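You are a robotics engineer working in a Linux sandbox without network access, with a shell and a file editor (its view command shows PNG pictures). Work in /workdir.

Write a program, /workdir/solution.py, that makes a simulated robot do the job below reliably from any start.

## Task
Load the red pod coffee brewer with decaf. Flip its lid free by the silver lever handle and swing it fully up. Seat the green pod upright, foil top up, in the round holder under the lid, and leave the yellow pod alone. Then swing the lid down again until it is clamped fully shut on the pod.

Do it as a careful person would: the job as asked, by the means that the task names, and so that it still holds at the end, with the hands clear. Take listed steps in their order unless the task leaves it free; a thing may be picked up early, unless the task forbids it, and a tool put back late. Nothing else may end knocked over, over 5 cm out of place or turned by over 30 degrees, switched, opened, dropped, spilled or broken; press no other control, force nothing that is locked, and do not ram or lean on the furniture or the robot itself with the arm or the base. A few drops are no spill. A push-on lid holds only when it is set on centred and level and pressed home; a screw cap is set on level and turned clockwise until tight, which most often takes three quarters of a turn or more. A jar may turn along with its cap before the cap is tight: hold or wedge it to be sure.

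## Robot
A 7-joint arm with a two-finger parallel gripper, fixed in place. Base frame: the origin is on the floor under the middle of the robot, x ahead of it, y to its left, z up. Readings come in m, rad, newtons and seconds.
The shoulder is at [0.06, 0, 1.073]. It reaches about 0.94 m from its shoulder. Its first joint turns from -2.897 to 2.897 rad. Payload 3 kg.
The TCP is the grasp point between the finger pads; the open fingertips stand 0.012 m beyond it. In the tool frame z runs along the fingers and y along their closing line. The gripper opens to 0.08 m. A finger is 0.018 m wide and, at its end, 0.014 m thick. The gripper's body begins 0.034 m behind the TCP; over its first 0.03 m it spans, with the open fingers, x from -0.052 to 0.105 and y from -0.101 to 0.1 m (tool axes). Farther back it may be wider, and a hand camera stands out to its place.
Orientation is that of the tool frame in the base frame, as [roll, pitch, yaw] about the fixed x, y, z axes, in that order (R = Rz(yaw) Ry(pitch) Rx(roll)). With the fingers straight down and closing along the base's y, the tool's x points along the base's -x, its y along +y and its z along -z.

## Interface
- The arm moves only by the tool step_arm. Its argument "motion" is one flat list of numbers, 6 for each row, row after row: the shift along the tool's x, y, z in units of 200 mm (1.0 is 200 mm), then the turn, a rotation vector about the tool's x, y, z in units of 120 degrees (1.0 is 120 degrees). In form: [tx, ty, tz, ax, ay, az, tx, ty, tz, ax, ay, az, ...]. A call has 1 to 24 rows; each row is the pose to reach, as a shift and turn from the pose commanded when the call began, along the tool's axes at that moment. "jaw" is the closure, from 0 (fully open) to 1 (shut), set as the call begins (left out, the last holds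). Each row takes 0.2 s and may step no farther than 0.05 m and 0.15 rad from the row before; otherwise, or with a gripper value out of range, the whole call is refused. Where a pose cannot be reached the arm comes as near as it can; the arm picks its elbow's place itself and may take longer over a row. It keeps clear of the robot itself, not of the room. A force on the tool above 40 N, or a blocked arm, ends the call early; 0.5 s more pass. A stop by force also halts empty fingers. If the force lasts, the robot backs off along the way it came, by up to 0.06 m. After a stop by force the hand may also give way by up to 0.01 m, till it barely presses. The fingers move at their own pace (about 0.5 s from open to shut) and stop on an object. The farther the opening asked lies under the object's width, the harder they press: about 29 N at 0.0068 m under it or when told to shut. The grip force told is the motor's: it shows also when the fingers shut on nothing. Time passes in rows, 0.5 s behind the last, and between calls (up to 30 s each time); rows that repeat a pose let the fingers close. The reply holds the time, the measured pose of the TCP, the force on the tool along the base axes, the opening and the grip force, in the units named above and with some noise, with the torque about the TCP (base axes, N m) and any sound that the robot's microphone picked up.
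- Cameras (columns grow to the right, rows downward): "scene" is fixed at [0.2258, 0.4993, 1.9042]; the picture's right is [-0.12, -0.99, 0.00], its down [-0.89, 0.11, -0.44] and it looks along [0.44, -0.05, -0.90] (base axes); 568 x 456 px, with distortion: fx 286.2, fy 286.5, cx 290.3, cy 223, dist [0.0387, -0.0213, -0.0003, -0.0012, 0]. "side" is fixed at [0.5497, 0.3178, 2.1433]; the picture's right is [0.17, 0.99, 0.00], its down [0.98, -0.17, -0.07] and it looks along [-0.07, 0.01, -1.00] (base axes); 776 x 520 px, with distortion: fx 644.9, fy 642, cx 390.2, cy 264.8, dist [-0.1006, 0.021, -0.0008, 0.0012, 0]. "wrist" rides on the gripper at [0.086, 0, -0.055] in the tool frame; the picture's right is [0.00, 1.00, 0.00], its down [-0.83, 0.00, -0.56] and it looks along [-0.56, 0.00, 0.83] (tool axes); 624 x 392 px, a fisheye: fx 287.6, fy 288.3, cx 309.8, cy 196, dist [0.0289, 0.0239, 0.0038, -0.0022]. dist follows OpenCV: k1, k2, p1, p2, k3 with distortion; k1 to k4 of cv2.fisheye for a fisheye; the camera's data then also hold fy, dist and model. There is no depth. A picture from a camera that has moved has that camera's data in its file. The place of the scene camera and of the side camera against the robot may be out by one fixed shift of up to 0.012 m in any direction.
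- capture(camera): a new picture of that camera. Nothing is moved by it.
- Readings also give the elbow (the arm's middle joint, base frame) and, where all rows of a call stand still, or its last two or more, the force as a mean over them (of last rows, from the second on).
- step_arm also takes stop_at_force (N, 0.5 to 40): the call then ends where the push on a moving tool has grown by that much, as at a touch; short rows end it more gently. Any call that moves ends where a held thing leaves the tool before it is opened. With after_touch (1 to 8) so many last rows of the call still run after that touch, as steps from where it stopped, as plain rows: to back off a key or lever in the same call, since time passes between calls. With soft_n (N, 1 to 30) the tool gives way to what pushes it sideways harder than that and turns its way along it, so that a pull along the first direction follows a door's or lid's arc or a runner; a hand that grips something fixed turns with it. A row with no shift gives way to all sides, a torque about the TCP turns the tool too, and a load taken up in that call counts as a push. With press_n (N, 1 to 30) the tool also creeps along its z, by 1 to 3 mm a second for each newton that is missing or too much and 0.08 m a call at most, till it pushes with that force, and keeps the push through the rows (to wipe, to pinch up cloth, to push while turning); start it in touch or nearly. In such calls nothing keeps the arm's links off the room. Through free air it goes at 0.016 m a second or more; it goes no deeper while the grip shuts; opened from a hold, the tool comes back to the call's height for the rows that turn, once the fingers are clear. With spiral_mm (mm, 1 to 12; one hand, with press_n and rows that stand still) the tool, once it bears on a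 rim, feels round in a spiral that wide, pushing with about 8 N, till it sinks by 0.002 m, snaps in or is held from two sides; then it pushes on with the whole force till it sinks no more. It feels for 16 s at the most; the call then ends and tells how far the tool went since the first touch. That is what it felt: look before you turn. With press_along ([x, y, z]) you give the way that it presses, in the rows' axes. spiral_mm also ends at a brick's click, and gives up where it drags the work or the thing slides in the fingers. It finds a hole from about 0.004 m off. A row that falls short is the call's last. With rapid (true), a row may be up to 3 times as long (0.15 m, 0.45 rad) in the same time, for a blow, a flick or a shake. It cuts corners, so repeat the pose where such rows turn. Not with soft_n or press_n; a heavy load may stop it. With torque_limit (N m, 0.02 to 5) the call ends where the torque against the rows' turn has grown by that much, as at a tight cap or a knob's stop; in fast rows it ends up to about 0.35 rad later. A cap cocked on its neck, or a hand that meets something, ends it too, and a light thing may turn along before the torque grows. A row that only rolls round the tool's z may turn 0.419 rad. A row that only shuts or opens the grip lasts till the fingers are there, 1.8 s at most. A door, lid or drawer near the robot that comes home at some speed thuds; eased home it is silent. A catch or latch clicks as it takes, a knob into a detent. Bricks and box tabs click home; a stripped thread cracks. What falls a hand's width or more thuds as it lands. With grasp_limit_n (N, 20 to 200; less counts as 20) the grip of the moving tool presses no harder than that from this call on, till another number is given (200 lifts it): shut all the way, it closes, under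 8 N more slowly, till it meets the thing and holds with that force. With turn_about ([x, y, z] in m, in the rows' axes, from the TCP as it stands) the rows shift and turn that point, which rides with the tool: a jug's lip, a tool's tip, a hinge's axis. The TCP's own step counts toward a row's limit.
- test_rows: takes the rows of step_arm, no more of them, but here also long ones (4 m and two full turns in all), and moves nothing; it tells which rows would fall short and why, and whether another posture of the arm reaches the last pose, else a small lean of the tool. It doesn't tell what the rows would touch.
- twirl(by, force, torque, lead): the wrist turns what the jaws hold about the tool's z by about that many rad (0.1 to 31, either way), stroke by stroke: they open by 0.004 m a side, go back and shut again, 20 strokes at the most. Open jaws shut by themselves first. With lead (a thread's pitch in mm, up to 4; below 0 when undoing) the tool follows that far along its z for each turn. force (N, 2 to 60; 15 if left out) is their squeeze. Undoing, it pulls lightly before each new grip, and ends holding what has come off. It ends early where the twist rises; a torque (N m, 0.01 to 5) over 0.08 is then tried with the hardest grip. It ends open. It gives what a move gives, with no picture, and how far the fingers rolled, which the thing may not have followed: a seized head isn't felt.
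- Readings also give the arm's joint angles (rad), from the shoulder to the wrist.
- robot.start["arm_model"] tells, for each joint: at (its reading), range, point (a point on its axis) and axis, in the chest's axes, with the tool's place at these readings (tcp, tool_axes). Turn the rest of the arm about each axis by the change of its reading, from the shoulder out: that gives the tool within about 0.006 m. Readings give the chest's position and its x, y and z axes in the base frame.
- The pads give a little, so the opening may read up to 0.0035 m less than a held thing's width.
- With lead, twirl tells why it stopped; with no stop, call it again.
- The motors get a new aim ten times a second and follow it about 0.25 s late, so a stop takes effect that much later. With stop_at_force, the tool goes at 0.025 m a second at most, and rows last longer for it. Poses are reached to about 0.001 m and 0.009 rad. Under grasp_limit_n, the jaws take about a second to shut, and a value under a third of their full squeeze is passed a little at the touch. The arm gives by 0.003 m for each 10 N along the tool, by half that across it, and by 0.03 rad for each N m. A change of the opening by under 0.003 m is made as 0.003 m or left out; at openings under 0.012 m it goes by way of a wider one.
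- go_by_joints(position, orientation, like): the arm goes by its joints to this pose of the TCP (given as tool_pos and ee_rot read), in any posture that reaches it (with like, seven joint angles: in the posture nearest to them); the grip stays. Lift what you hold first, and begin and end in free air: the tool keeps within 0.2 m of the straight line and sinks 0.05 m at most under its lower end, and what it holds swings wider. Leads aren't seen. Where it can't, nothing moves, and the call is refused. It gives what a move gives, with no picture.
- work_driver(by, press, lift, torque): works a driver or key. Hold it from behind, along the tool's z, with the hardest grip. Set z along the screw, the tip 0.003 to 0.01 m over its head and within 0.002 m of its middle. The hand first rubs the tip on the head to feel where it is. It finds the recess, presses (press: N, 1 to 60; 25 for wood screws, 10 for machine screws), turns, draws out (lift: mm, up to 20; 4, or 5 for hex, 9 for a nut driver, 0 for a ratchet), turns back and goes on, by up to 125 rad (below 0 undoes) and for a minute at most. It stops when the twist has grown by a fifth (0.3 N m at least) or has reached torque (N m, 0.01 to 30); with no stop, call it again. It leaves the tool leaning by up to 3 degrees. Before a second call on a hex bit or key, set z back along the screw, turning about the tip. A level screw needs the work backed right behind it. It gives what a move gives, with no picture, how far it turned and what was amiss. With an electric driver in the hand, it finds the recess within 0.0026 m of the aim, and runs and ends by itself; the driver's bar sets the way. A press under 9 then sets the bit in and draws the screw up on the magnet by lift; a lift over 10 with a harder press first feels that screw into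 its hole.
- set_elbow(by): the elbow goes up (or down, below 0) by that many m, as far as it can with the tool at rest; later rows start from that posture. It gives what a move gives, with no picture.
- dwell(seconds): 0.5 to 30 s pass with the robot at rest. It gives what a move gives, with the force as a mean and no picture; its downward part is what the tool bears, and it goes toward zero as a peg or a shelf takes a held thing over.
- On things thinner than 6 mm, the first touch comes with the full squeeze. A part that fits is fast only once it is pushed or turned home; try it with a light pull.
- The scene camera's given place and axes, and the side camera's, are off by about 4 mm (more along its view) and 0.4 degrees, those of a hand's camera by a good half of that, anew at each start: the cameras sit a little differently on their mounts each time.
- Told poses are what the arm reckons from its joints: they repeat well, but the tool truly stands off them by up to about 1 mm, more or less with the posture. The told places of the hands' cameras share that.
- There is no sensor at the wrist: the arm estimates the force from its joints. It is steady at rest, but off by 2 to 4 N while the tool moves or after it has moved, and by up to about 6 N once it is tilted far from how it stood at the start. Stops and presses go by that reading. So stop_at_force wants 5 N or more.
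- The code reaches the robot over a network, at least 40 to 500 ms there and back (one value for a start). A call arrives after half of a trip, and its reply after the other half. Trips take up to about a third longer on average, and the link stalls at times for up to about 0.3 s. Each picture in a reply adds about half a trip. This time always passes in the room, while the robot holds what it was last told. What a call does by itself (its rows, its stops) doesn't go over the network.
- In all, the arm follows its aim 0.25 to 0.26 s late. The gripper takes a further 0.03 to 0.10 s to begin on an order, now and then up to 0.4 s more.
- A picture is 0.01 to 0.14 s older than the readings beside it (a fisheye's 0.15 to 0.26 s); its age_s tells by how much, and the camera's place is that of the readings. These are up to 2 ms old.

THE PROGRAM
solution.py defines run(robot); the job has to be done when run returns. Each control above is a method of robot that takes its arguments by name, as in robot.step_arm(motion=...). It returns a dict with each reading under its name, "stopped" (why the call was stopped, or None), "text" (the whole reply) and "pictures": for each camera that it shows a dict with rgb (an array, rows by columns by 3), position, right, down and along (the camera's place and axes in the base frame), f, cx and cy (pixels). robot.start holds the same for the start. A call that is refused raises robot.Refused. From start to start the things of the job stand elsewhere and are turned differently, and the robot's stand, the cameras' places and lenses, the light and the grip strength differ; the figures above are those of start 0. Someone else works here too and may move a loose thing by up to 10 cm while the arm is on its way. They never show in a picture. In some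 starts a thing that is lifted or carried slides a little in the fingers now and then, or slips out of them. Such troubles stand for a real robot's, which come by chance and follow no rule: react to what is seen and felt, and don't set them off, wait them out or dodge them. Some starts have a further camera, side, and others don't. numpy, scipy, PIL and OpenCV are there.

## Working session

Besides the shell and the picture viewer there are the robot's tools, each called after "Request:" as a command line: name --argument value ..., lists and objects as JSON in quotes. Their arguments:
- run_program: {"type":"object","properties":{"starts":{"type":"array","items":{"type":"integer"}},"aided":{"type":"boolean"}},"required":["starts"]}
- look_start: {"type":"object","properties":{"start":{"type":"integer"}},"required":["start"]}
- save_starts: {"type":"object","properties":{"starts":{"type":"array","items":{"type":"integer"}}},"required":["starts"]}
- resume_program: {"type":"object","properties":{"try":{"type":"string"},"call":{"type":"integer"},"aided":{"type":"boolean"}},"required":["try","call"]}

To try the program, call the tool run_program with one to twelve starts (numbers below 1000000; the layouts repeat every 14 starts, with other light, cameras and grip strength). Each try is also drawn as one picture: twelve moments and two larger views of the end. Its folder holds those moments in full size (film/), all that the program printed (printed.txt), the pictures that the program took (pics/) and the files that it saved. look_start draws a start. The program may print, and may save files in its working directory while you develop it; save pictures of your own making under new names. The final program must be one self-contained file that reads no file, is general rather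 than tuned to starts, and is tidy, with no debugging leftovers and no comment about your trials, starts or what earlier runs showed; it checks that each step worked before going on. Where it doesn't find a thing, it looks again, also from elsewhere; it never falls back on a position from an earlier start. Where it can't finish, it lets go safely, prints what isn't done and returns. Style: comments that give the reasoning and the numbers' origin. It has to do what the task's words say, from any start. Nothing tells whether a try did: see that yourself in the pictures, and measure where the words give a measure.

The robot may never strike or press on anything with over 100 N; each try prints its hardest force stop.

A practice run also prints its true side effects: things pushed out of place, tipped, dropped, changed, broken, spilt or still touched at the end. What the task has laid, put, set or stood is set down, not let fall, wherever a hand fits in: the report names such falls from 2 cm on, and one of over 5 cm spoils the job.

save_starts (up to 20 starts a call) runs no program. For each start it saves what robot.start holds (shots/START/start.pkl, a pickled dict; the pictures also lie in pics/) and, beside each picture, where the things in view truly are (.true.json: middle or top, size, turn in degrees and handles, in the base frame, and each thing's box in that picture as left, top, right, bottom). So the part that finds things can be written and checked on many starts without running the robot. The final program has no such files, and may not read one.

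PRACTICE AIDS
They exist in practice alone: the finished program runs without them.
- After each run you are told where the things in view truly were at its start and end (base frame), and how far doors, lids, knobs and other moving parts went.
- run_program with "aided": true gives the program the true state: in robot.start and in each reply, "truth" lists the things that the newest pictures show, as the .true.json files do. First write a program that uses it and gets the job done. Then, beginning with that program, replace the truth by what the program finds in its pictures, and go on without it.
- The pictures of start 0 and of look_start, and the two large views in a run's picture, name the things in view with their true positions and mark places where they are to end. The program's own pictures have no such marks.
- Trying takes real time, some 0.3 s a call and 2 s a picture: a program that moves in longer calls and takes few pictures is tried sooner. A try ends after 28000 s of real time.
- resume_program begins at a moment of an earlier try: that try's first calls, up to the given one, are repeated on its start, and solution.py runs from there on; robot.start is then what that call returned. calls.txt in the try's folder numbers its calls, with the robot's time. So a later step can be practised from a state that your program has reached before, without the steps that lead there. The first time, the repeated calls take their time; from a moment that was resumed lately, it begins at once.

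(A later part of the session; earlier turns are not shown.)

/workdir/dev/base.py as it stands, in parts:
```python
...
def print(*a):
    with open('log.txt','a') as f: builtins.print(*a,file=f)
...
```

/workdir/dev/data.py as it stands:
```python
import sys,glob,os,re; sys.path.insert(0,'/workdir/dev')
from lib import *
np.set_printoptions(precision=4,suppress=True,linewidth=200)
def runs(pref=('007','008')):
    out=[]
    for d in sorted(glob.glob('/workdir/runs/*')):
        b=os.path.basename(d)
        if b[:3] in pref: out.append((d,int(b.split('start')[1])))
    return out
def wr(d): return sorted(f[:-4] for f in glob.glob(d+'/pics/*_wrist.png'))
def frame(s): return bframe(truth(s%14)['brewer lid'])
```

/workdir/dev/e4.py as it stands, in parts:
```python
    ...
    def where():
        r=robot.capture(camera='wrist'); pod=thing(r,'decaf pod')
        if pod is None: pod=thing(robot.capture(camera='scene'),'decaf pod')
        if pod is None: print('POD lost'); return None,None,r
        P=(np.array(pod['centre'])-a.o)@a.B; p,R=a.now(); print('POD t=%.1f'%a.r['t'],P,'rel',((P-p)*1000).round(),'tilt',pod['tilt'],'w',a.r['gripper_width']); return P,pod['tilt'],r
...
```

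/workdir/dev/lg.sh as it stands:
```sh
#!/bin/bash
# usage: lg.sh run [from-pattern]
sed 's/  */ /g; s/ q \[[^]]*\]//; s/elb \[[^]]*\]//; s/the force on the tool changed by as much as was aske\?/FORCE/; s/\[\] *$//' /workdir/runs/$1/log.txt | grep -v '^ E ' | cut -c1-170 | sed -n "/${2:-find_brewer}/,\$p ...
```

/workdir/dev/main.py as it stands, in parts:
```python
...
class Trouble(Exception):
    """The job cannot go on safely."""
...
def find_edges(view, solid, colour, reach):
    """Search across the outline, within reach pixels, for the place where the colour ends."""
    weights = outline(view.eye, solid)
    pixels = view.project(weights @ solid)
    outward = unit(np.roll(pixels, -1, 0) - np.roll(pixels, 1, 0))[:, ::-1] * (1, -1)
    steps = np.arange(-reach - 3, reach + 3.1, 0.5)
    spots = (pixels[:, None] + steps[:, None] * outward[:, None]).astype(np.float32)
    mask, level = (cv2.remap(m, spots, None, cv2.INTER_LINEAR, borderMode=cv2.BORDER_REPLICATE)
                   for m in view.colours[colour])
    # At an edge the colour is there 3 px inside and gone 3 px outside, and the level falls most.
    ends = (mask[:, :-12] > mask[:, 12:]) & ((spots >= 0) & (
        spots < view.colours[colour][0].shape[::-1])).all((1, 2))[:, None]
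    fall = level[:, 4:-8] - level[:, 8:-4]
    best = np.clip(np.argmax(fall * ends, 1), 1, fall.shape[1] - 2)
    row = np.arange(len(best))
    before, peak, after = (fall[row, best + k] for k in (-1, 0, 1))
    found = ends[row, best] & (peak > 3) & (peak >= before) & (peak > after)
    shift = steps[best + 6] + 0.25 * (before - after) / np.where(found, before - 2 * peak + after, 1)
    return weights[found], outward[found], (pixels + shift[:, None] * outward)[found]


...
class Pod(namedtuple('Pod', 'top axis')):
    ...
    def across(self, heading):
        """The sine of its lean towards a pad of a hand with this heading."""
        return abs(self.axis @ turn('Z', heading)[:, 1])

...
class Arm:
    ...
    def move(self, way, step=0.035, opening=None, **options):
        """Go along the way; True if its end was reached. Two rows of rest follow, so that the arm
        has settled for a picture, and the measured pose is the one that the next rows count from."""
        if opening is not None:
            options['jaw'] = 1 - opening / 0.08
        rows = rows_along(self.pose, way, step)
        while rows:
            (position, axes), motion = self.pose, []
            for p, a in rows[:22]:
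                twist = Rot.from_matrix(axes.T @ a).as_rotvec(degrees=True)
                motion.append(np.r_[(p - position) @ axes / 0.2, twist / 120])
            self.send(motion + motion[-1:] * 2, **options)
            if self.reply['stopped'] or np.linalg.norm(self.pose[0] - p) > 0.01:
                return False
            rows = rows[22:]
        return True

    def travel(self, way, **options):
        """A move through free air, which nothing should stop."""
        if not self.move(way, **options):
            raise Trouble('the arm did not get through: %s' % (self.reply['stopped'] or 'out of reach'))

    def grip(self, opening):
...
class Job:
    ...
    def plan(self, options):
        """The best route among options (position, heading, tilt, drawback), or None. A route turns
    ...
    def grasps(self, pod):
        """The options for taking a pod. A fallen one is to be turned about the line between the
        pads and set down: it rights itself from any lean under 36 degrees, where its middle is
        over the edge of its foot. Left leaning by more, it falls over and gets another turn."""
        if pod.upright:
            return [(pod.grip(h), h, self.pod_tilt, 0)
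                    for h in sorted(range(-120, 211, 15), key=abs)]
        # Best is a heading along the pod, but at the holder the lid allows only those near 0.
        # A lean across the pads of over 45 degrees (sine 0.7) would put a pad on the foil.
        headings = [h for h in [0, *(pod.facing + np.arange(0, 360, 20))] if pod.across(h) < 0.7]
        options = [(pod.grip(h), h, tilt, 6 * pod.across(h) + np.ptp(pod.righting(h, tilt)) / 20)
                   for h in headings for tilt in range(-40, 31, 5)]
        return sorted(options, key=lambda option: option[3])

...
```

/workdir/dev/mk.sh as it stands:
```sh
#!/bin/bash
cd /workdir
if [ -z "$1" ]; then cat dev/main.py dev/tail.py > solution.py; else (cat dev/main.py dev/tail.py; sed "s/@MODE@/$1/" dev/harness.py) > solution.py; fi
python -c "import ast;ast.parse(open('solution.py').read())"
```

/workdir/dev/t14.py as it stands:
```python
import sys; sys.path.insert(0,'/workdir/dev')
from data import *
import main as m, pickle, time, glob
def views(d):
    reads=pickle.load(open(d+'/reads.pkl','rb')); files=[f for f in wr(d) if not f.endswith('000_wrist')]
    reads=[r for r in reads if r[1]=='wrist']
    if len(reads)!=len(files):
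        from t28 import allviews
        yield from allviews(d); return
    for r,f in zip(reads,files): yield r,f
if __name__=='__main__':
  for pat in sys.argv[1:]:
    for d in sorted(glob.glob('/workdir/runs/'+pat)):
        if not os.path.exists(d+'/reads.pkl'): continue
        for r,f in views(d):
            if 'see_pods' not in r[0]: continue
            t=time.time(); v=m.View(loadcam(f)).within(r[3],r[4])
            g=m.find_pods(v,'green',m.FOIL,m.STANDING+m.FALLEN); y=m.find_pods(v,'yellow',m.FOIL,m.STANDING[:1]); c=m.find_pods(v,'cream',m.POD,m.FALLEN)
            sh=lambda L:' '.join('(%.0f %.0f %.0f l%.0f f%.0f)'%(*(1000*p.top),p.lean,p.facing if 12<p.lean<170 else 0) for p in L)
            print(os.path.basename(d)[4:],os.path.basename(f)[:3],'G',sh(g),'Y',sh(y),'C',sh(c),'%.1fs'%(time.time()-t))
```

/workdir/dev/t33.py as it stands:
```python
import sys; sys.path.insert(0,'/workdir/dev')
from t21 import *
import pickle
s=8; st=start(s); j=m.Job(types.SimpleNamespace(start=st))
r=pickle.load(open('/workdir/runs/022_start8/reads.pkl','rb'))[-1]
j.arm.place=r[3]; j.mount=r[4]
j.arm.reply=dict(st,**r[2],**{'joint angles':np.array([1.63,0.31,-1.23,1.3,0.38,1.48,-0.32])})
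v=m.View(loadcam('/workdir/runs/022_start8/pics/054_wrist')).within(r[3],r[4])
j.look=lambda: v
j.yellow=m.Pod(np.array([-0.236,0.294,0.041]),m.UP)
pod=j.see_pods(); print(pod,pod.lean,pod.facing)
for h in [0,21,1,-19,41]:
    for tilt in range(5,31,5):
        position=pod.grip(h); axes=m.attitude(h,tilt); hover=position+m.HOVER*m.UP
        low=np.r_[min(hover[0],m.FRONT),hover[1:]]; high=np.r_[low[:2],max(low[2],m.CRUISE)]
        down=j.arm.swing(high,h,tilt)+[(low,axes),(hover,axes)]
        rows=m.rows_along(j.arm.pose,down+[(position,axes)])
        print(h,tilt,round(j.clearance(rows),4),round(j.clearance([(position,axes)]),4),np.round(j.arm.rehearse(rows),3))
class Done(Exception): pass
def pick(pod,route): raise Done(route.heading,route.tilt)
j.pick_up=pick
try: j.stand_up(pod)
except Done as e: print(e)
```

```bash
cd /workdir; dev/lg.sh 023_start8 'grip.seat' | head -75; echo ======; dev/lg.sh 024_start8 'grip.seat' | head -32
```

```text
grip/seat t=107.9 p [-0.0127 0.0039 0.3442] F [-3. -1.2 0.5] w 0.0676  
seat/load_pod t=109.5 p [-0.0118 0.0044 0.3784] F [-1.9 1.1 -1.3] w 0.0676  
seat/load_pod t=111.1 p [-0.0454 -0.0007 0.4256] F [-0. -0.3 -1.1] w 0.0676  
 FIT find_pods cream [ 0.0116 -0.0029 0.325 0. 0. 0. ] -> [ 0.0129 -0.0046 0.3229 0.0558 0.1015 -0.042 ] [0.77]
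 FIT find_pods cream [ 0.0262 -0.0051 0.305 0. 0. 0. ] -> [ 0.0236 -0.005 0.3081 -0.0273 0.0178 0.0388] [0.56]
 PLAN [ 0.0102 -0.0037 0.3197] 0 25 room 0.0051
pick_up/load_pod t=116.7 p [ 0.0104 -0.003 0.3844] F [-2.3 0.5 0.5] w 0.0676  
 FIT find_pods cream [ 0.0113 -0.0064 0.325 0. 0. 0. ] -> [ 0.0129 -0.0052 0.3242 -0.0268 0.0496 0.0875] [0.75]
 FIT find_pods cream [ 0.0272 -0.0054 0.305 0. 0. 0. ] -> [ 0.0251 -0.0057 0.3044 0.0386 -0.0235 0.0318] [0.42]
pick_up/load_pod t=120.9 p [ 0.0106 -0.004 0.321 ] F [-0.8 -0.4 1.4] w 0.0676  
grip/pick_up t=123.7 p [ 0.0104 -0.0041 0.3209] F [-0.6 -0.7 1.8] w 0.046  
carry/pick_up t=125.5 p [ 0.0102 -0.0039 0.3848] F [-0.9 1.1 -0.7] w 0.046  
carry/pick_up t=128.3 p [-0.1697 -0.004 0.3851] F [-1.1 0.3 0.5] w 0.046  
carry/pick_up t=129.7 p [-0.1697 -0.0039 0.385 ] F [-0.1 0.1 0.9] w 0.046  
 PLAN [-0.17 0.1 0.04] 0 30.0 room 0.0169
carry/put_down t=132.1 p [-0.1705 0.1002 0.3597] F [-2.5 -0.7 0.3] w 0.046  
carry/put_down t=135.5 p [-0.1677 0.0993 0.1055] F [-2.1 -0.5 0.8] w 0.0452  
carry/put_down t=136.9 p [-0.1707 0.1002 0.1047] F [-0.7 0.7 0.1] w 0.0452  
put_down/load_pod t=140.7 p [-0.1694 0.1008 0.0421] F [-0.5 -1.2 1.4] w 0.0452  stopped in row 15: FORCE 
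grip/put_down t=142.5 p [-0.1695 0.1009 0.0421] F [-0.6 -0.5 0.2] w 0.0684  
put_down/load_pod t=146.7 p [-0.1702 0.098 0.3598] F [-0.7 -1. -0.9] w 0.0684  
search/load_pod t=149.1 p [-0.2201 0.1507 0.3602] F [-0.4 0.7 1.1] w 0.0684  
 FIT find_pods yellow [-0.2359 0.2936 0.041 0. 0. 0. ] -> [-0.2359 0.2942 0.041 0.0014 -0.0001 0.0002] [1.]
 FIT find_pods green [-0.2006 0.1155 0.041 0. 0. 0. ] -> [-0.2004 0.1153 0.041 0.0001 0.0002 -0.1661] [1.]
 PLAN [-0.2004 0.1153 0.04 ] -45 22.0 room 0.0255
pick_up/load_pod t=154.4 p [-0.2003 0.1149 0.1048] F [-0.8 0.6 0.4] w 0.0684  
 FIT find_pods green [-0.2031 0.1192 0.041 0. 0. 0. ] -> [-0.2008 0.117 0.0409 -0.0021 -0.0034 -0.1057] [1.]
 FIT find_pods green [-0.1887 0.1053 0.0235 0. 0. 0. ] -> [-0.1901 0.1062 0.0232 -0.0093 -0.0096 0.0249] [0.23]
pick_up/load_pod t=158.7 p [-0.2008 0.1176 0.0402] F [-0.4 1.5 1.9] w 0.0684  
grip/pick_up t=161.4 p [-0.2006 0.1176 0.0397] F [-1.2 1.5 1.8] w 0.046  
carry/pick_up t=163.2 p [-0.2 0.1147 0.105 ] F [0.4 1.4 1. ] w 0.046  
carry/pick_up t=164.6 p [-0.2004 0.1157 0.1048] F [-0.1 1.1 1.2] w 0.046  
carry/pick_up t=168.0 p [-0.2011 0.1166 0.3607] F [-0.1 0.3 0.2] w 0.0456  
carry/seat t=170.0 p [-0.1855 0.0835 0.3655] F [ 0.6 0.5 -0.1] w 0.0456  
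carry/seat t=172.0 p [-0.1694 0.0503 0.3703] F [-1.3 0.4 0.7] w 0.0456  
carry/seat t=174.8 p [0.0003 0.0002 0.3712] F [-1.3 0.1 1.2] w 0.0456  
 FIT pod_in_hand pale [0. 0. 0. 0.] -> [ 0.0018 0.0007 -0.0015 -3.9347] [0.56]
carry/seat t=176.6 p [-0.0021 -0.0003 0.3527] F [-1.3 0.9 0. ] w 0.0456  
seat/seat t=179.3 p [-0.0015 0. 0.323 ] F [-2.1 -0.1 2. ] w 0.0456  stopped in row 10: FORCE 
grip/seat t=181.1 p [-0.0007 -0.0009 0.3232] F [-1.9 0.1 1.4] w 0.0616  
seat/seat t=183.1 p [-0.0019 -0.0007 0.3703] F [-2.2 0.2 -1.3] w 0.0616  
seat/seat t=184.7 p [-0.0448 0.0006 0.4254] F [-0.9 1.1 0.2] w 0.0676  
 FIT find_pods green [-0.0021 0.0005 0.322 0. 0. 0. ] -> [-0.0001 0.0008 0.3222 0.0006 -0.0019 0.0002] [1.]
 FIT find_pods green [0.0156 0.0006 0.305 0. 0. 0. ] -> [ 0.0065 0.0007 0.3122 0.0015 -0.1308 0.0036] [0.8]
 FIT find_pods green [-0.0052 0.0005 0.325 0. 0. 0. ] -> [-0.0024 0.0007 0.3244 0.5277 0.2621 -0.0627] [1.]
lid_angle/shut_lid t=189.0 p [-0.1202 -0.0008 0.5 ] F [-0.8 0.6 -0.8] w 0.0676  
 FIT fit_lid red [94. 0. 0. 0.] -> [94.3178 -0. 0. 0.0003] [0.44]
swing_lid/shut_lid t=191.6 p [0.0161 0.0005 0.5138] F [-2.5 0.4 0.2] w 0.0315  
swing_lid/shut_lid t=194.6 p [ 0.0529 -0.0002 0.4878] F [-1.3 -1.1 0.8] w 0.0236  
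grip/swing_lid t=196.9 p [ 0.0521 -0.0002 0.4888] F [-0.7 0.6 3.8] w 0.0118  
swing_lid/shut_lid t=205.3 p [-0.0797 -0.0001 0.3805] F [ 0.1 -0.8 0.7] w 0.0118  
swing_lid/shut_lid t=209.1 p [-0.0888 -0. 0.3166] F [-0.8 0.3 1.9] w 0.0118  
swing_lid/shut_lid t=211.7 p [-0.0869 -0.0001 0.3027] F [-1.7 -1.7 2. ] w 0.0118  stopped in row 9: FORCE ['heard: click']
grip/let_go_of_handle t=213.6 p [-0.0869 -0.0001 0.3027] F [-1.1 -1.1 1.3] w 0.0236  
let_go_of_handle/swing_lid t=215.0 p [-0.0921 -0.0005 0.3081] F [-1.8 -0.3 -1.3] w 0.0236  
let_go_of_handle/swing_lid t=216.8 p [-0.1222 0.0006 0.3381] F [-0.8 0.6 0.2] w 0.0357  
lid_angle/shut_lid t=218.9 p [-0.1198 -0.0004 0.5001] F [-1.6 -0.8 1. ] w 0.0357  
 FIT fit_lid red [0. 0. 0. 0.] -> [ 0.0918 -0.0014 0.0006 -0.1511] [0.23 0.92 0.81]
======
grip/seat t=85.3 p [0.0118 0.0049 0.3428] F [-1.3 1.8 0.5] w 0.0676  
seat/load_pod t=86.9 p [0.0115 0.0043 0.3801] F [-1.6 -0.1 -0.9] w 0.0676  
seat/load_pod t=88.8 p [-0.0442 0.0004 0.4255] F [-0.3 1.6 0.3] w 0.0676  
 FIT find_pods green [-0.0002 0.0027 0.322 0. 0. 0. ] -> [ 0.0014 0.003 0.3225 -0.0022 0.0021 -0.0018] [1.]
 FIT find_pods green [0.0175 0.0032 0.305 0. 0. 0. ] -> [ 0.0085 0.0031 0.3121 0.0046 -0.1345 0.0256] [0.8]
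 FIT find_pods green [-0.0034 0.0027 0.325 0. 0. 0. ] -> [-0.0007 0.003 0.3245 -0.5312 0.2733 0.0545] [1.]
 PLAN [0.0014 0.003 0.3215] 0 22.0 room 0.007
pick_up/load_pod t=92.8 p [0.0014 0.0034 0.3868] F [-0.3 0.3 0.8] w 0.0676  
 FIT find_pods green [-0.0021 0.0026 0.322 0. 0. 0. ] -> [ 0.0013 0.0027 0.322 -0.0003 -0.0036 -0.0044] [0.92]
 FIT find_pods green [0.0175 0.0028 0.305 0. 0. 0. ] -> [ 0.0009 0.0027 0.3171 0.0019 -0.2848 0.0082] [0.88]
 FIT find_pods green [-0.0056 0.0026 0.325 0. 0. 0. ] -> [-0.0099 0.0055 0.3246 0.2153 -0.0571 0.0701] [0.12]
pick_up/load_pod t=97.1 p [0.0013 0.0025 0.3202] F [-0.6 -0.4 1.1] w 0.0676  
grip/pick_up t=99.9 p [0.0013 0.0025 0.3203] F [-0.8 -0.2 1.2] w 0.046  
carry/pick_up t=101.7 p [0.0013 0.0029 0.3862] F [-0.6 -0.1 -1.3] w 0.046  
carry/pick_up t=104.3 p [-0.1697 0.0036 0.3869] F [-0.8 1.3 -0.5] w 0.046  
carry/pick_up t=105.7 p [-0.1706 0.0032 0.3859] F [-2.1 -0.1 -0.8] w 0.046  
carry/seat t=107.2 p [-0.1697 0.049 0.3714] F [-1.9 -0.2 0. ] w 0.046  
carry/seat t=110.0 p [-0.0002 0. 0.3716] F [-2. -0.8 0.1] w 0.046  
 FIT pod_in_hand pale [0. 0. 0. 0.] -> [ 0.0011 0.0002 -0. -0.3375] [0.73]
carry/seat t=111.9 p [-0.0002 -0.0001 0.3506] F [-0.8 1. 1.8] w 0.046  
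seat/seat t=114.8 p [0.0001 0.0006 0.3203] F [-0.4 0. 1. ] w 0.046  stopped in row 11: FORCE 
grip/seat t=116.5 p [0.0001 0.0006 0.3203] F [0.1 0.1 0.1] w 0.0619  
seat/seat t=118.5 p [0.0003 0.0007 0.3711] F [-1.6 0.4 -0.7] w 0.0619  
seat/seat t=120.3 p [-0.0448 0. 0.4247] F [-2. -0.1 0.3] w 0.068  
 FIT find_pods green [-0.0025 0.0006 0.322 0. 0. 0. ] -> [-0.0005 0.0008 0.3222 -0.0019 0.0025 -0.0034] [1.]
 FIT find_pods green [0.0152 0.0009 0.305 0. 0. 0. ] -> [ 0.0062 0.0009 0.3121 0.0031 -0.1337 0.0159] [0.81]
 FIT find_pods green [-0.0056 0.0005 0.325 0. 0. 0. ] -> [-0.0029 0.0008 0.3244 0.5239 0.2698 -0.0604] [0.97]
lid_angle/shut_lid t=124.6 p [-0.1203 0.0004 0.5005] F [-0.2 -0.4 -0.4] w 0.068  
 FIT fit_lid red [96. 0. 0. 0.] -> [94.7838 -0. 0. 0.0004] [0.44]
swing_lid/shut_lid t=127.2 p [ 0.0153 -0.0007 0.5132] F [-1.7 1.7 -1.1] w 0.0331  
swing_lid/shut_lid t=130.2 p [0.0529 0.0005 0.4877] F [-2.8 0.6 0. ] w 0.0239  
grip/swing_lid t=132.6 p [0.053 0.0005 0.4894] F [-2.7 2.4 3.2] w 0.0118  
```

```bash
cd /workdir; python - <<'EOF'
p='dev/main.py'; s=open(p).read()
def rep(a,b):
    global s
    assert s.count(a)==1,(s.count(a),a); s=s.replace(a,b)
rep('''    shift = steps[best + 6] + 0.25 * (before - after) / np.where(found, before - 2 * peak + after, 1)
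''','''    bend = np.where(found, before - 2 * peak + after, 1)
    shift = steps[best + 6] + 0.25 * (before - after) / bend  # the top of a parabola through them
''')
rep('''        """Go along the way; True if its end was reached. Two rows of rest follow, so that the arm
        has settled for a picture, and the measured pose is the one that the next rows count from."""
''','''        """Go along the way; True if its end was reached. Two rows of rest follow, so that the arm
        has settled for a picture, and its measured pose is the one the next rows count from."""
''')
rep('''            raise Trouble('the arm did not get through: %s' % (self.reply['stopped'] or 'out of reach'))
''','''            raise Trouble('the arm fell short: %s' % (self.reply['stopped'] or 'out of reach'))
''')
open(p,'w').write(s)
EOF
awk 'length>100{print FILENAME":"FNR": "length}' dev/main.py; python - <<'EOF'
exec(open('/workdir/dev/t33.py').read().split('for h in')[0])
r=j.plan(j.grasps(pod)); print(r.heading,r.tilt)
EOF
dev/mk.sh askew
```

```text
Pod(top=array([-0.0121, -0.0069,  0.324 ]), axis=array([-0.5046, -0.1977,  0.8404])) 32.82035832823396 -158.60239948173836
1.3976005182616404 10
```

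Request:
run_program --starts '[2,5,9,12]' --aided true

```text
start 2: the program ran to its end; ended at 190 s after 88 calls; force stops 0; side effects: none; picture: runs/025_start2/film.png
truly, at the start (base frame, m): brewer lid middle [0.275, 0.609, 1.213], turned to -0.0 degrees (shut 0.0, open 95.0); decaf pod middle [0.059, 0.567, 0.92], turned -147.0 degrees; brewer pod holder top [0.275, 0.616, 1.179], turned 0.0 degrees; back window lock middle [0.547, 0.346, 1.573], turned to 0.0 degrees (shut 0.0, open 100.0); back window middle [0.548, 0.355, 1.315], slid to 0.0 (shut 0.0, open 0.36)
truly, at the end (base frame, m): brewer lid middle [0.275, 0.609, 1.213], turned to -0.0 degrees (shut 0.0, open 95.0); decaf pod middle [0.275, 0.618, 1.201], turned -168.0 degrees; brewer pod holder top [0.275, 0.616, 1.179], turned 0.0 degrees; large cup button middle [0.305, 0.748, 1.214], slid to -0.0 (shut 0.0, open 0.004); small cup button middle [0.245, 0.748, 1.214], slid to -0.0 (shut 0.0, open 0.004); back window middle [0.548, 0.355, 1.315], slid to 0.0 (shut 0.0, open 0.36); back window lock middle [0.547, 0.346, 1.573], turned to 0.0 degrees (shut 0.0, open 100.0); pod coffee brewer middle [0.275, 0.709, 1.055], turned 0.0 degrees
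truly, parts that move: brewer lid turns from 0 (shut) to 95 (open) degrees: -0 at the start, -0 to 95 on the way, -0 at the end; back window lock turns from 0 (shut) to 100 (open) degrees: 0 at the start, 0 to 0 on the way, 0 at the end; back window slides from 0 (shut) to 360 (open) mm: 0 at the start, 0 to 0 on the way, 0 at the end; large cup button slides from 0 (shut) to 4 (open) mm: -0 at the start, -0 to -0 on the way, -0 at the end; small cup button slides from 0 (shut) to 4 (open) mm: -0 at the start, -0 to -0 on the way, -0 at the end
The lid is up, at 94.9 degrees.
HARNESS tip at [-0.1451  0.1594  0.05  ] 117.54219349742047
HARNESS askew 40
The pod leant by 80 degrees; it is stood up first.
The pod is seated, 0.4 mm off centre.
The lid is shut, at 0.1 degrees.
The brewer is loaded with the decaf pod and shut.

start 5: the program ran to its end; ended at 196 s after 90 calls; force stops 0; side effects: none; picture: runs/025_start5/film.png
truly, at the start (base frame, m): brewer lid middle [0.709, -0.175, 1.213], turned to -0.0 degrees (shut 0.0, open 95.0); decaf pod middle [0.641, 0.152, 0.92], turned -45.0 degrees
truly, at the end (base frame, m): brewer lid middle [0.709, -0.175, 1.213], turned to -0.0 degrees (shut 0.0, open 95.0); decaf pod middle [0.717, -0.175, 1.201], turned -16.0 degrees; small cup button middle [0.848, -0.145, 1.214], slid to -0.0 (shut 0.0, open 0.004); large cup button middle [0.848, -0.205, 1.214], slid to -0.0 (shut 0.0, open 0.004); back window middle [0.455, -0.448, 1.315], slid to 0.0 (shut 0.0, open 0.36); back window lock middle [0.446, -0.447, 1.573], turned to 0.0 degrees (shut 0.0, open 100.0); pod coffee brewer middle [0.809, -0.175, 1.055], turned -90.0 degrees
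truly, parts that move: brewer lid turns from 0 (shut) to 95 (open) degrees: -0 at the start, -0 to 95 on the way, -0 at the end; back window slides from 0 (shut) to 360 (open) mm: 0 at the start, 0 to 0 on the way, 0 at the end; back window lock turns from 0 (shut) to 100 (open) degrees: 0 at the start, 0 to 0 on the way, 0 at the end; small cup button slides from 0 (shut) to 4 (open) mm: -0 at the start, -0 to -0 on the way, -0 at the end; large cup button slides from 0 (shut) to 4 (open) mm: -0 at the start, -0 to -0 on the way, -0 at the end
The lid is up, at 94.6 degrees.
HARNESS tip at [-0.2116  0.1266  0.05  ] 115.95930667963049
HARNESS askew 20
The pod leant by 80 degrees; it is stood up first.
The pod is seated, 0.7 mm off centre.
The lid is shut, at 0.5 degrees.
The brewer is loaded with the decaf pod and shut.

start 9: the program ran to its end; ended at 198 s after 89 calls; force stops 0; side effects: none; picture: runs/025_start9/film.png
truly, at the start (base frame, m): brewer lid middle [0.59, 0.343, 1.213], turned to -0.0 degrees (shut 0.0, open 95.0); decaf pod middle [0.426, 0.344, 0.92], turned 21.0 degrees
truly, at the end (base frame, m): brewer lid middle [0.59, 0.343, 1.213], turned to -0.0 degrees (shut 0.0, open 95.0); decaf pod middle [0.596, 0.347, 1.201], turned -166.0 degrees; large cup button middle [0.709, 0.419, 1.214], slid to -0.0 (shut 0.0, open 0.004); small cup button middle [0.667, 0.462, 1.214], slid to -0.0 (shut 0.0, open 0.004); back window middle [0.603, -0.03, 1.315], slid to 0.0 (shut 0.0, open 0.36); pod coffee brewer middle [0.66, 0.413, 1.055], turned -45.0 degrees
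truly, parts that move: brewer lid turns from 0 (shut) to 95 (open) degrees: -0 at the start, -0 to 95 on the way, -0 at the end; back window slides from 0 (shut) to 360 (open) mm: 0 at the start, 0 to 0 on the way, 0 at the end; small cup button slides from 0 (shut) to 4 (open) mm: -0 at the start, -0 to -0 on the way, -0 at the end; large cup button slides from 0 (shut) to 4 (open) mm: -0 at the start, -0 to -0 on the way, -0 at the end
The lid is up, at 95.2 degrees.
HARNESS tip at [-0.1441  0.0908  0.05  ] 171.86511228412115
HARNESS askew 20
The pod leant by 80 degrees; it is stood up first.
The pod is seated, 0.6 mm off centre.
The lid is shut, at 0.0 degrees.
The brewer is loaded with the decaf pod and shut.

start 12: the program ran to its end; ended at 195 s after 77 calls; force stops 0; side effects: pod tipped; picture: runs/025_start12/film.png
truly, at the start (base frame, m): brewer lid middle [0.625, 0.378, 1.213], turned to -0.0 degrees (shut 0.0, open 95.0); decaf pod middle [0.419, 0.421, 0.92], turned -42.0 degrees; brewer pod holder top [0.63, 0.383, 1.179], turned -45.0 degrees; back window lock middle [0.631, -0.001, 1.573], turned to 0.0 degrees (shut 0.0, open 100.0); back window middle [0.638, 0.005, 1.315], slid to 0.0 (shut 0.0, open 0.36)
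truly, at the end (base frame, m): brewer lid middle [0.678, 0.43, 1.307], turned to 95.0 degrees (shut 0.0, open 95.0); decaf pod middle [0.548, 0.336, 0.92], turned 176.0 degrees; brewer pod holder top [0.63, 0.383, 1.179], turned -45.0 degrees; breakfast blend pod middle [0.255, 0.424, 0.92], turned -135.0 degrees; small cup button middle [0.702, 0.497, 1.214], slid to -0.0 (shut 0.0, open 0.004); sugar jar lid middle [0.527, 0.668, 1.055], turned -135.0 degrees; pod coffee brewer middle [0.696, 0.448, 1.055], turned -45.0 degrees
truly, parts that move: brewer lid turns from 0 (shut) to 95 (open) degrees: -0 at the start, -0 to 95 on the way, 95 at the end; back window lock turns from 0 (shut) to 100 (open) degrees: 0 at the start, 0 to 0 on the way, 0 at the end; back window slides from 0 (shut) to 360 (open) mm: 0 at the start, 0 to 0 on the way, 0 at the end; small cup button slides from 0 (shut) to 4 (open) mm: -0 at the start, -0 to -0 on the way, -0 at the end; large cup button slides from 0 (shut) to 4 (open) mm: -0 at the start, -0 to -0 on the way, -0 at the end
The lid is up, at 94.9 degrees.
HARNESS tip at [-0.1287  0.0487  0.05  ] 110.80276655055167
HARNESS askew 40
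There is no room for the hand where the pod seems to be.
There is no room for the hand where the pod seems to be.
There is no room for the hand where the pod seems to be.
There is no room for the hand where the pod seems to be.
There is no room for the hand where the pod seems to be.
There is no room for the hand where the pod seems to be.
There is no room for the hand where the pod seems to be.
There is no room for the hand where the pod seems to be.
There is no room for the hand where the pod seems to be.
There is no room for the hand where the pod seems to be.
Not done: seating the green pod, shutting the lid (the pod could not be seated).
```

```bash
cd /workdir; dev/lg.sh 025_start12 'grip.seat' | head -30; ls runs/025_start12/pics | tail -30 | tr '\n' ' '; python dev/t14.py 025_start12 | head -8
```

```text
grip/seat t=94.8 p [-0.1292 0.0491 0.0505] F [-0.1 -0.4 1.2] w 0.0679  
seat/load_pod t=98.3 p [-0.1691 0.0478 0.36 ] F [ 0.1 -0.7 -1.1] w 0.0679  
search/load_pod t=103.1 p [-0.22 0.1506 0.361 ] F [ 0.8 -0.9 -0.1] w 0.0679  
 FIT find_pods yellow [-0.2364 0.2928 0.041 0. 0. 0. ] -> [-0.2362 0.2936 0.041 0.0013 -0.0004 -0.0002] [1.]
 FIT find_pods green [-0.1284 0.0654 0.0235 0. 0. 0. ] -> [-0.1286 0.0662 0.0235 -0.0013 -0.0004 0.0564] [1.]
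 FIT find_pods cream [-0.129 0.0699 0.0235 0. 0. 0. ] -> [-0.1288 0.0667 0.0235 -0.0009 -0.0002 0.0465] [1.]
 FIT find_pods cream [-0.2547 0.2997 0.0235 0. 0. 0. ] -> [-0.2526 0.3098 0.0235 -0.0007 -0.0039 -0.3613] [0.47]
 FIT find_pods cream [-0.2341 0.2992 0. 0. 0. 0. ] -> [-0.2334 0.3011 -0. 0.0056 -0.0015 0.0014] [0.48]
 FIT find_pods cream [-0.1241 0.0502 0. 0. 0. 0. ] -> [-0.1234 0.0483 0. 0.0042 -0.0006 0.0106] [0.31]
 PLAN [-0.1254 0.0564 0.0235] 148.232380895269 -40 room 0.0085
pick_up/load_pod t=109.9 p [-0.1735 0.0637 0.3596] F [ 0.3 -0.6 0.9] w 0.0679  
pick_up/load_pod t=113.5 p [-0.1267 0.0567 0.0883] F [-0.7 -1. -0.2] w 0.0679  
 FIT find_pods cream [-0.128 0.0684 0.0235 0. 0. 0. ] -> [-0.1283 0.0683 0.023 0.0164 0.0043 0.0393] [0.91]
 FIT find_pods cream [-0.1225 0.0484 0. 0. 0. 0. ] -> [-0.1233 0.0494 -0. -0.0005 0.0018 -0.0762] [0.27]
pick_up/load_pod t=118.0 p [-0.1249 0.0588 0.0237] F [-0.4 -0.5 1.4] w 0.0679  
grip/pick_up t=121.5 p [-0.1254 0.0589 0.0239] F [-1.1 0.1 0.8] w 0.0  
grip/pick_up t=123.6 p [-0.1255 0.0589 0.0239] F [-0.1 -0.3 0.2] w 0.0676  
pick_up/load_pod t=128.1 p [-0.1681 0.0569 0.3601] F [ 0.1 -1.3 -0.7] w 0.0676  
search/load_pod t=133.7 p [-0.2159 0.1417 0.3608] F [ 0.5 -0.8 -0.8] w 0.0676  
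search/load_pod t=135.3 p [-0.2203 0.1498 0.3596] F [ 0.5 -0.8 -1. ] w 0.0676  
 FIT find_pods yellow [-0.2366 0.2929 0.041 0. 0. 0. ] -> [-0.2364 0.2936 0.041 0.0009 -0.0007 0. ] [1.]
 FIT find_pods green [-0.0934 0.0451 0.0235 0. 0. 0. ] -> [-0.0927 0.0456 0.0235 -0.0004 -0. 0.0509] [1.]
 FIT find_pods cream [-0.0915 0.0488 0.0235 0. 0. 0. ] -> [-0.0928 0.0461 0.0235 -0.0011 -0.0001 0.0541] [1.]
 FIT find_pods cream [-0.2196 0.2852 0.0235 0. 0. 0. ] -> [-0.2134 0.2943 0.0235 0.0025 0.0039 0.3747] [0.48]
 FIT find_pods cream [-0.2343 0.2994 0. 0. 0. 0. ] -> [-0.2334 0.3005 -0. 0.0055 -0.0033 -0.0516] [0.45]
 FIT find_pods cream [-0.0921 0.0285 0. 0. 0. 0. ] -> [-0.0841 0.0298 0. -0.0038 0.0022 -0.0396] [0.41]
 PLAN none
search/load_pod t=141.1 p [-0.1797 0.2201 0.3798] F [-1. -0.8 0.1] w 0.0676  
 FIT find_pods yellow [-0.2354 0.2945 0.041 0. 0. 0. ] -> [-0.2356 0.2944 0.041 -0. 0.0009 -0. ] [1.]
 FIT find_pods yellow [0.1892 0.2304 0.041 0. 0. 0. ] -> [ 0.1892 0.2304 0.041 -0. 0. 0. ] [0.]
038_wrist.json 038_wrist.png 058_wrist.json 058_wrist.png 063_wrist.json 063_wrist.png 073_wrist.json 073_wrist.png 075_wrist.json 075_wrist.png 079_wrist.json 079_wrist.png 081_wrist.json 081_wrist.png 084_wrist.json 084_wrist.png 086_wrist.json 086_wrist.png 089_wrist.json 089_wrist.png 093_wrist.json 093_wrist.png 095_wrist.json 095_wrist.png 097_wrist.json 097_wrist.png 100_wrist.json 100_wrist.png 102_wrist.json 102_wrist.png start12 035 G (-123 176 41 l0 f0) Y (-236 294 41 l0 f0) C (-116 177 -0 l180 f0) (-104 191 23 l80 f41) 0.2s
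start12 038 G (-123 178 41 l0 f0) Y  C  0.1s
start12 058 G (-129 66 23 l80 f108) Y (-236 294 41 l0 f0) C (-129 67 23 l80 f108) 0.2s
start12 063 G  Y  C (-128 68 23 l79 f107) 0.1s
start12 073 G (-93 46 23 l80 f93) Y (-236 294 41 l0 f0) C (-93 46 23 l80 f93) 0.2s
start12 075 G (-92 46 24 l80 f92) (-95 57 41 l0 f0) Y (-236 294 41 l0 f0) C (-92 47 23 l80 f93) (-91 27 0 l179 f0) (-240 296 0 l179 f0) 0.2s
start12 079 G  Y (-235 293 41 l0 f0) C (-92 46 23 l80 f93) (-237 316 23 l80 f94) (-235 300 -0 l180 f0) (-90 27 0 l180 f0) 0.1s
start12 081 G  Y  C  0.0s
```

View /workdir/runs/025_start12/film.png

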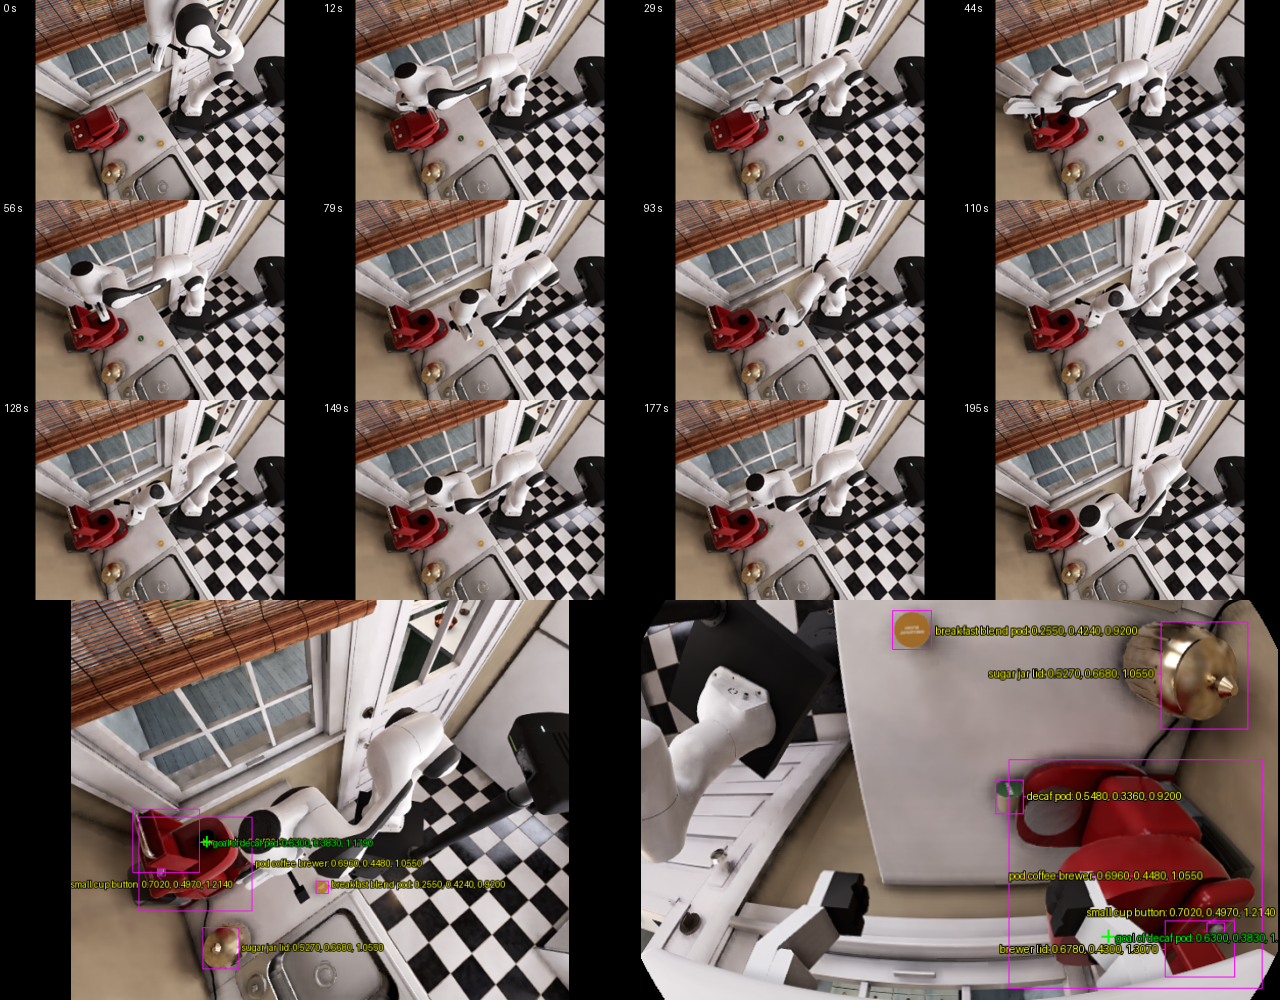

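```bash
cd /workdir; python - <<'EOF'
p='dev/main.py'; s=open(p).read()
def rep(a,b):
    global s
    assert s.count(a)==1,(s.count(a),a); s=s.replace(a,b)
rep('''        # A lean across the pads of over 45 degrees (sine 0.7) would put a pad on the foil.
        headings = [h for h in [0, *(pod.facing + np.arange(0, 360, 20))] if pod.across(h) < 0.7]
''','''        # Over 45 degrees askew (sine 0.7) the pads would squeeze it out. Last comes a grip on its
        # two ends, which only brings it into the open when it lies along a wall.
        headings = [h for h in [0, *(pod.facing + np.r_[0:360:20, 90, 270])]
                    if not 0.7 < pod.across(h) < 0.97]
''')
open(p,'w').write(s)
EOF
sed -i 's/want = (20, 40)\[[^]]*\]) % 2\]/want = 90/' dev/harness.py; grep -n 'want' dev/harness.py; python dev/t31.py 1 40;  dev/mk.sh askew
```

```text
62:        self.asked = True; want = (20, 40)[int(1e5 * abs(pod.top[0])) % 2]; print('HARNESS askew', want)
63:        return [o for o in options if abs(abs((o[1] - pod.facing + 90) % 180 - 90) - want) < 1]
0 [0.009 0.138 0.024] 32
0.975
```

Request:
run_program --starts '[12,3,6,11]' --aided true

```text
start 12: the program ran to its end; ended at 243 s after 97 calls; force stops 0; side effects: none; picture: runs/026_start12/film.png
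truly, at the start (base frame, m): brewer lid middle [0.625, 0.378, 1.213], turned to -0.0 degrees (shut 0.0, open 95.0); decaf pod middle [0.419, 0.421, 0.92], turned -42.0 degrees; brewer pod holder top [0.63, 0.383, 1.179], turned -45.0 degrees; back window lock middle [0.631, -0.001, 1.573], turned to 0.0 degrees (shut 0.0, open 100.0); back window middle [0.638, 0.005, 1.315], slid to 0.0 (shut 0.0, open 0.36)
truly, at the end (base frame, m): brewer lid middle [0.625, 0.378, 1.213], turned to -0.0 degrees (shut 0.0, open 95.0); decaf pod middle [0.631, 0.383, 1.201], turned -128.0 degrees; brewer pod holder top [0.63, 0.383, 1.179], turned -45.0 degrees; back window middle [0.638, 0.005, 1.315], slid to 0.0 (shut 0.0, open 0.36); small cup button middle [0.702, 0.497, 1.214], slid to -0.0 (shut 0.0, open 0.004); large cup button middle [0.745, 0.455, 1.214], slid to -0.0 (shut 0.0, open 0.004); back window lock middle [0.631, -0.001, 1.573], turned to 0.0 degrees (shut 0.0, open 100.0); pod coffee brewer middle [0.696, 0.448, 1.055], turned -45.0 degrees
truly, parts that move: brewer lid turns from 0 (shut) to 95 (open) degrees: -0 at the start, -0 to 95 on the way, -0 at the end; back window lock turns from 0 (shut) to 100 (open) degrees: 0 at the start, 0 to 0 on the way, 0 at the end; back window slides from 0 (shut) to 360 (open) mm: 0 at the start, 0 to 0 on the way, 0 at the end; small cup button slides from 0 (shut) to 4 (open) mm: -0 at the start, -0 to -0 on the way, -0 at the end; large cup button slides from 0 (shut) to 4 (open) mm: -0 at the start, -0 to -0 on the way, -0 at the end
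The lid is up, at 95.0 degrees.
HARNESS tip at [-0.1287  0.0487  0.05  ] 110.80276655055167
HARNESS askew 20
The pod leant by 80 degrees; it is stood up first.
The pod is seated, 1.2 mm off centre.
The lid is shut, at 0.0 degrees.
The brewer is loaded with the decaf pod and shut.

start 3: the program ran to its end; ended at 228 s after 97 calls; force stops 0; side effects: none; picture: runs/026_start3/film.png
truly, at the start (base frame, m): brewer lid middle [0.59, 0.413, 1.213], turned to -0.0 degrees (shut 0.0, open 95.0); decaf pod middle [0.332, 0.315, 0.92], turned 34.0 degrees; brewer pod holder top [0.595, 0.418, 1.179], turned -45.0 degrees
truly, at the end (base frame, m): brewer lid middle [0.59, 0.413, 1.213], turned to -0.0 degrees (shut 0.0, open 95.0); decaf pod middle [0.596, 0.419, 1.201], turned 54.0 degrees; brewer pod holder top [0.595, 0.418, 1.179], turned -45.0 degrees; small cup button middle [0.667, 0.533, 1.214], slid to -0.0 (shut 0.0, open 0.004); large cup button middle [0.709, 0.49, 1.214], slid to -0.0 (shut 0.0, open 0.004); back window middle [0.603, 0.04, 1.315], slid to 0.0 (shut 0.0, open 0.36); back window lock middle [0.596, 0.034, 1.573], turned to 0.0 degrees (shut 0.0, open 100.0); pod coffee brewer middle [0.66, 0.484, 1.055], turned -45.0 degrees
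truly, parts that move: brewer lid turns from 0 (shut) to 95 (open) degrees: -0 at the start, -0 to 95 on the way, -0 at the end; back window slides from 0 (shut) to 360 (open) mm: 0 at the start, 0 to 0 on the way, 0 at the end; back window lock turns from 0 (shut) to 100 (open) degrees: 0 at the start, 0 to 0 on the way, 0 at the end; small cup button slides from 0 (shut) to 4 (open) mm: -0 at the start, -0 to -0 on the way, -0 at the end; large cup button slides from 0 (shut) to 4 (open) mm: -0 at the start, -0 to -0 on the way, -0 at the end
The lid is up, at 94.4 degrees.
HARNESS tip at [-0.243   0.0637  0.05  ] 50.79379959519616
HARNESS askew 40
The pod leant by 80 degrees; it is stood up first.
The pod is seated, 0.1 mm off centre.
The lid is shut, at 0.4 degrees.
The brewer is loaded with the decaf pod and shut.

start 6: the program ran to its end; ended at 188 s after 88 calls; force stops 0; side effects: none; picture: runs/026_start6/film.png
truly, at the start (base frame, m): brewer lid middle [0.625, 0.378, 1.213], turned to -0.0 degrees (shut 0.0, open 95.0); decaf pod middle [0.439, 0.476, 0.92], turned 115.0 degrees; back window lock middle [0.631, -0.001, 1.573], turned to 0.0 degrees (shut 0.0, open 100.0); back window middle [0.638, 0.005, 1.315], slid to 0.0 (shut 0.0, open 0.36)
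truly, at the end (base frame, m): brewer lid middle [0.625, 0.378, 1.213], turned to -0.0 degrees (shut 0.0, open 95.0); decaf pod middle [0.631, 0.384, 1.201], turned 130.0 degrees; back window middle [0.638, 0.005, 1.315], slid to 0.0 (shut 0.0, open 0.36); small cup button middle [0.702, 0.497, 1.214], slid to -0.0 (shut 0.0, open 0.004); large cup button middle [0.745, 0.455, 1.214], slid to -0.0 (shut 0.0, open 0.004); back window lock middle [0.631, -0.001, 1.573], turned to 0.0 degrees (shut 0.0, open 100.0); pod coffee brewer middle [0.696, 0.448, 1.055], turned -45.0 degrees
truly, parts that move: brewer lid turns from 0 (shut) to 95 (open) degrees: -0 at the start, -0 to 95 on the way, -0 at the end; back window lock turns from 0 (shut) to 100 (open) degrees: 0 at the start, 0 to 0 on the way, 0 at the end; back window slides from 0 (shut) to 360 (open) mm: 0 at the start, 0 to 0 on the way, 0 at the end; small cup button slides from 0 (shut) to 4 (open) mm: -0 at the start, -0 to -0 on the way, -0 at the end; large cup button slides from 0 (shut) to 4 (open) mm: -0 at the start, -0 to -0 on the way, -0 at the end
The lid is up, at 95.1 degrees.
HARNESS tip at [-0.1517  0.1137  0.05  ] 78.26275315518183
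HARNESS askew 20
The pod leant by 80 degrees; it is stood up first.
The pod is seated, 0.8 mm off centre.
The lid is shut, at 0.6 degrees.
The brewer is loaded with the decaf pod and shut.

start 11: the program ran to its end; ended at 218 s after 99 calls; force stops 0; side effects: none; picture: runs/026_start11/film.png
truly, at the start (base frame, m): brewer lid middle [0.661, 0.413, 1.213], turned to -0.0 degrees (shut 0.0, open 95.0); decaf pod middle [0.434, 0.472, 0.92], turned -84.0 degrees
truly, at the end (base frame, m): brewer lid middle [0.661, 0.413, 1.213], turned to -0.0 degrees (shut 0.0, open 95.0); decaf pod middle [0.666, 0.417, 1.201], turned -114.0 degrees; back window middle [0.674, 0.04, 1.315], slid to 0.0 (shut 0.0, open 0.36); back window lock middle [0.666, 0.034, 1.573], turned to 0.0 degrees (shut 0.0, open 100.0); large cup button middle [0.78, 0.49, 1.214], slid to -0.0 (shut 0.0, open 0.004); small cup button middle [0.738, 0.532, 1.214], slid to -0.0 (shut 0.0, open 0.004); pod coffee brewer middle [0.731, 0.483, 1.055], turned -45.0 degrees
truly, parts that move: brewer lid turns from 0 (shut) to 95 (open) degrees: -0 at the start, -0 to 95 on the way, -0 at the end; back window slides from 0 (shut) to 360 (open) mm: 0 at the start, 0 to 0 on the way, 0 at the end; back window lock turns from 0 (shut) to 100 (open) degrees: 0 at the start, 0 to 0 on the way, 0 at the end; small cup button slides from 0 (shut) to 4 (open) mm: -0 at the start, -0 to -0 on the way, -0 at the end; large cup button slides from 0 (shut) to 4 (open) mm: -0 at the start, -0 to -0 on the way, -0 at the end
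The lid is up, at 94.2 degrees.
HARNESS tip at [-0.1466  0.0759  0.05  ] 130.90922087258144
HARNESS askew 40
The pod leant by 80 degrees; it is stood up first.
The pod is seated, 2.8 mm off centre.
The lid is shut, at -0.4 degrees.
The brewer is loaded with the decaf pod and shut.
```

```bash
cd /workdir; python - <<'EOF'
p='dev/harness.py'; s=open(p).read()
s=s.replace("want = (20, 40)[int(1e5 * abs(pod.top[0])) % 2]","want = 90"); open(p,'w').write(s)
EOF
dev/mk.sh askew; grep -n 'want = ' solution.py
```

```text
1068:        self.asked = True; want = 90; print('HARNESS askew', want)
```

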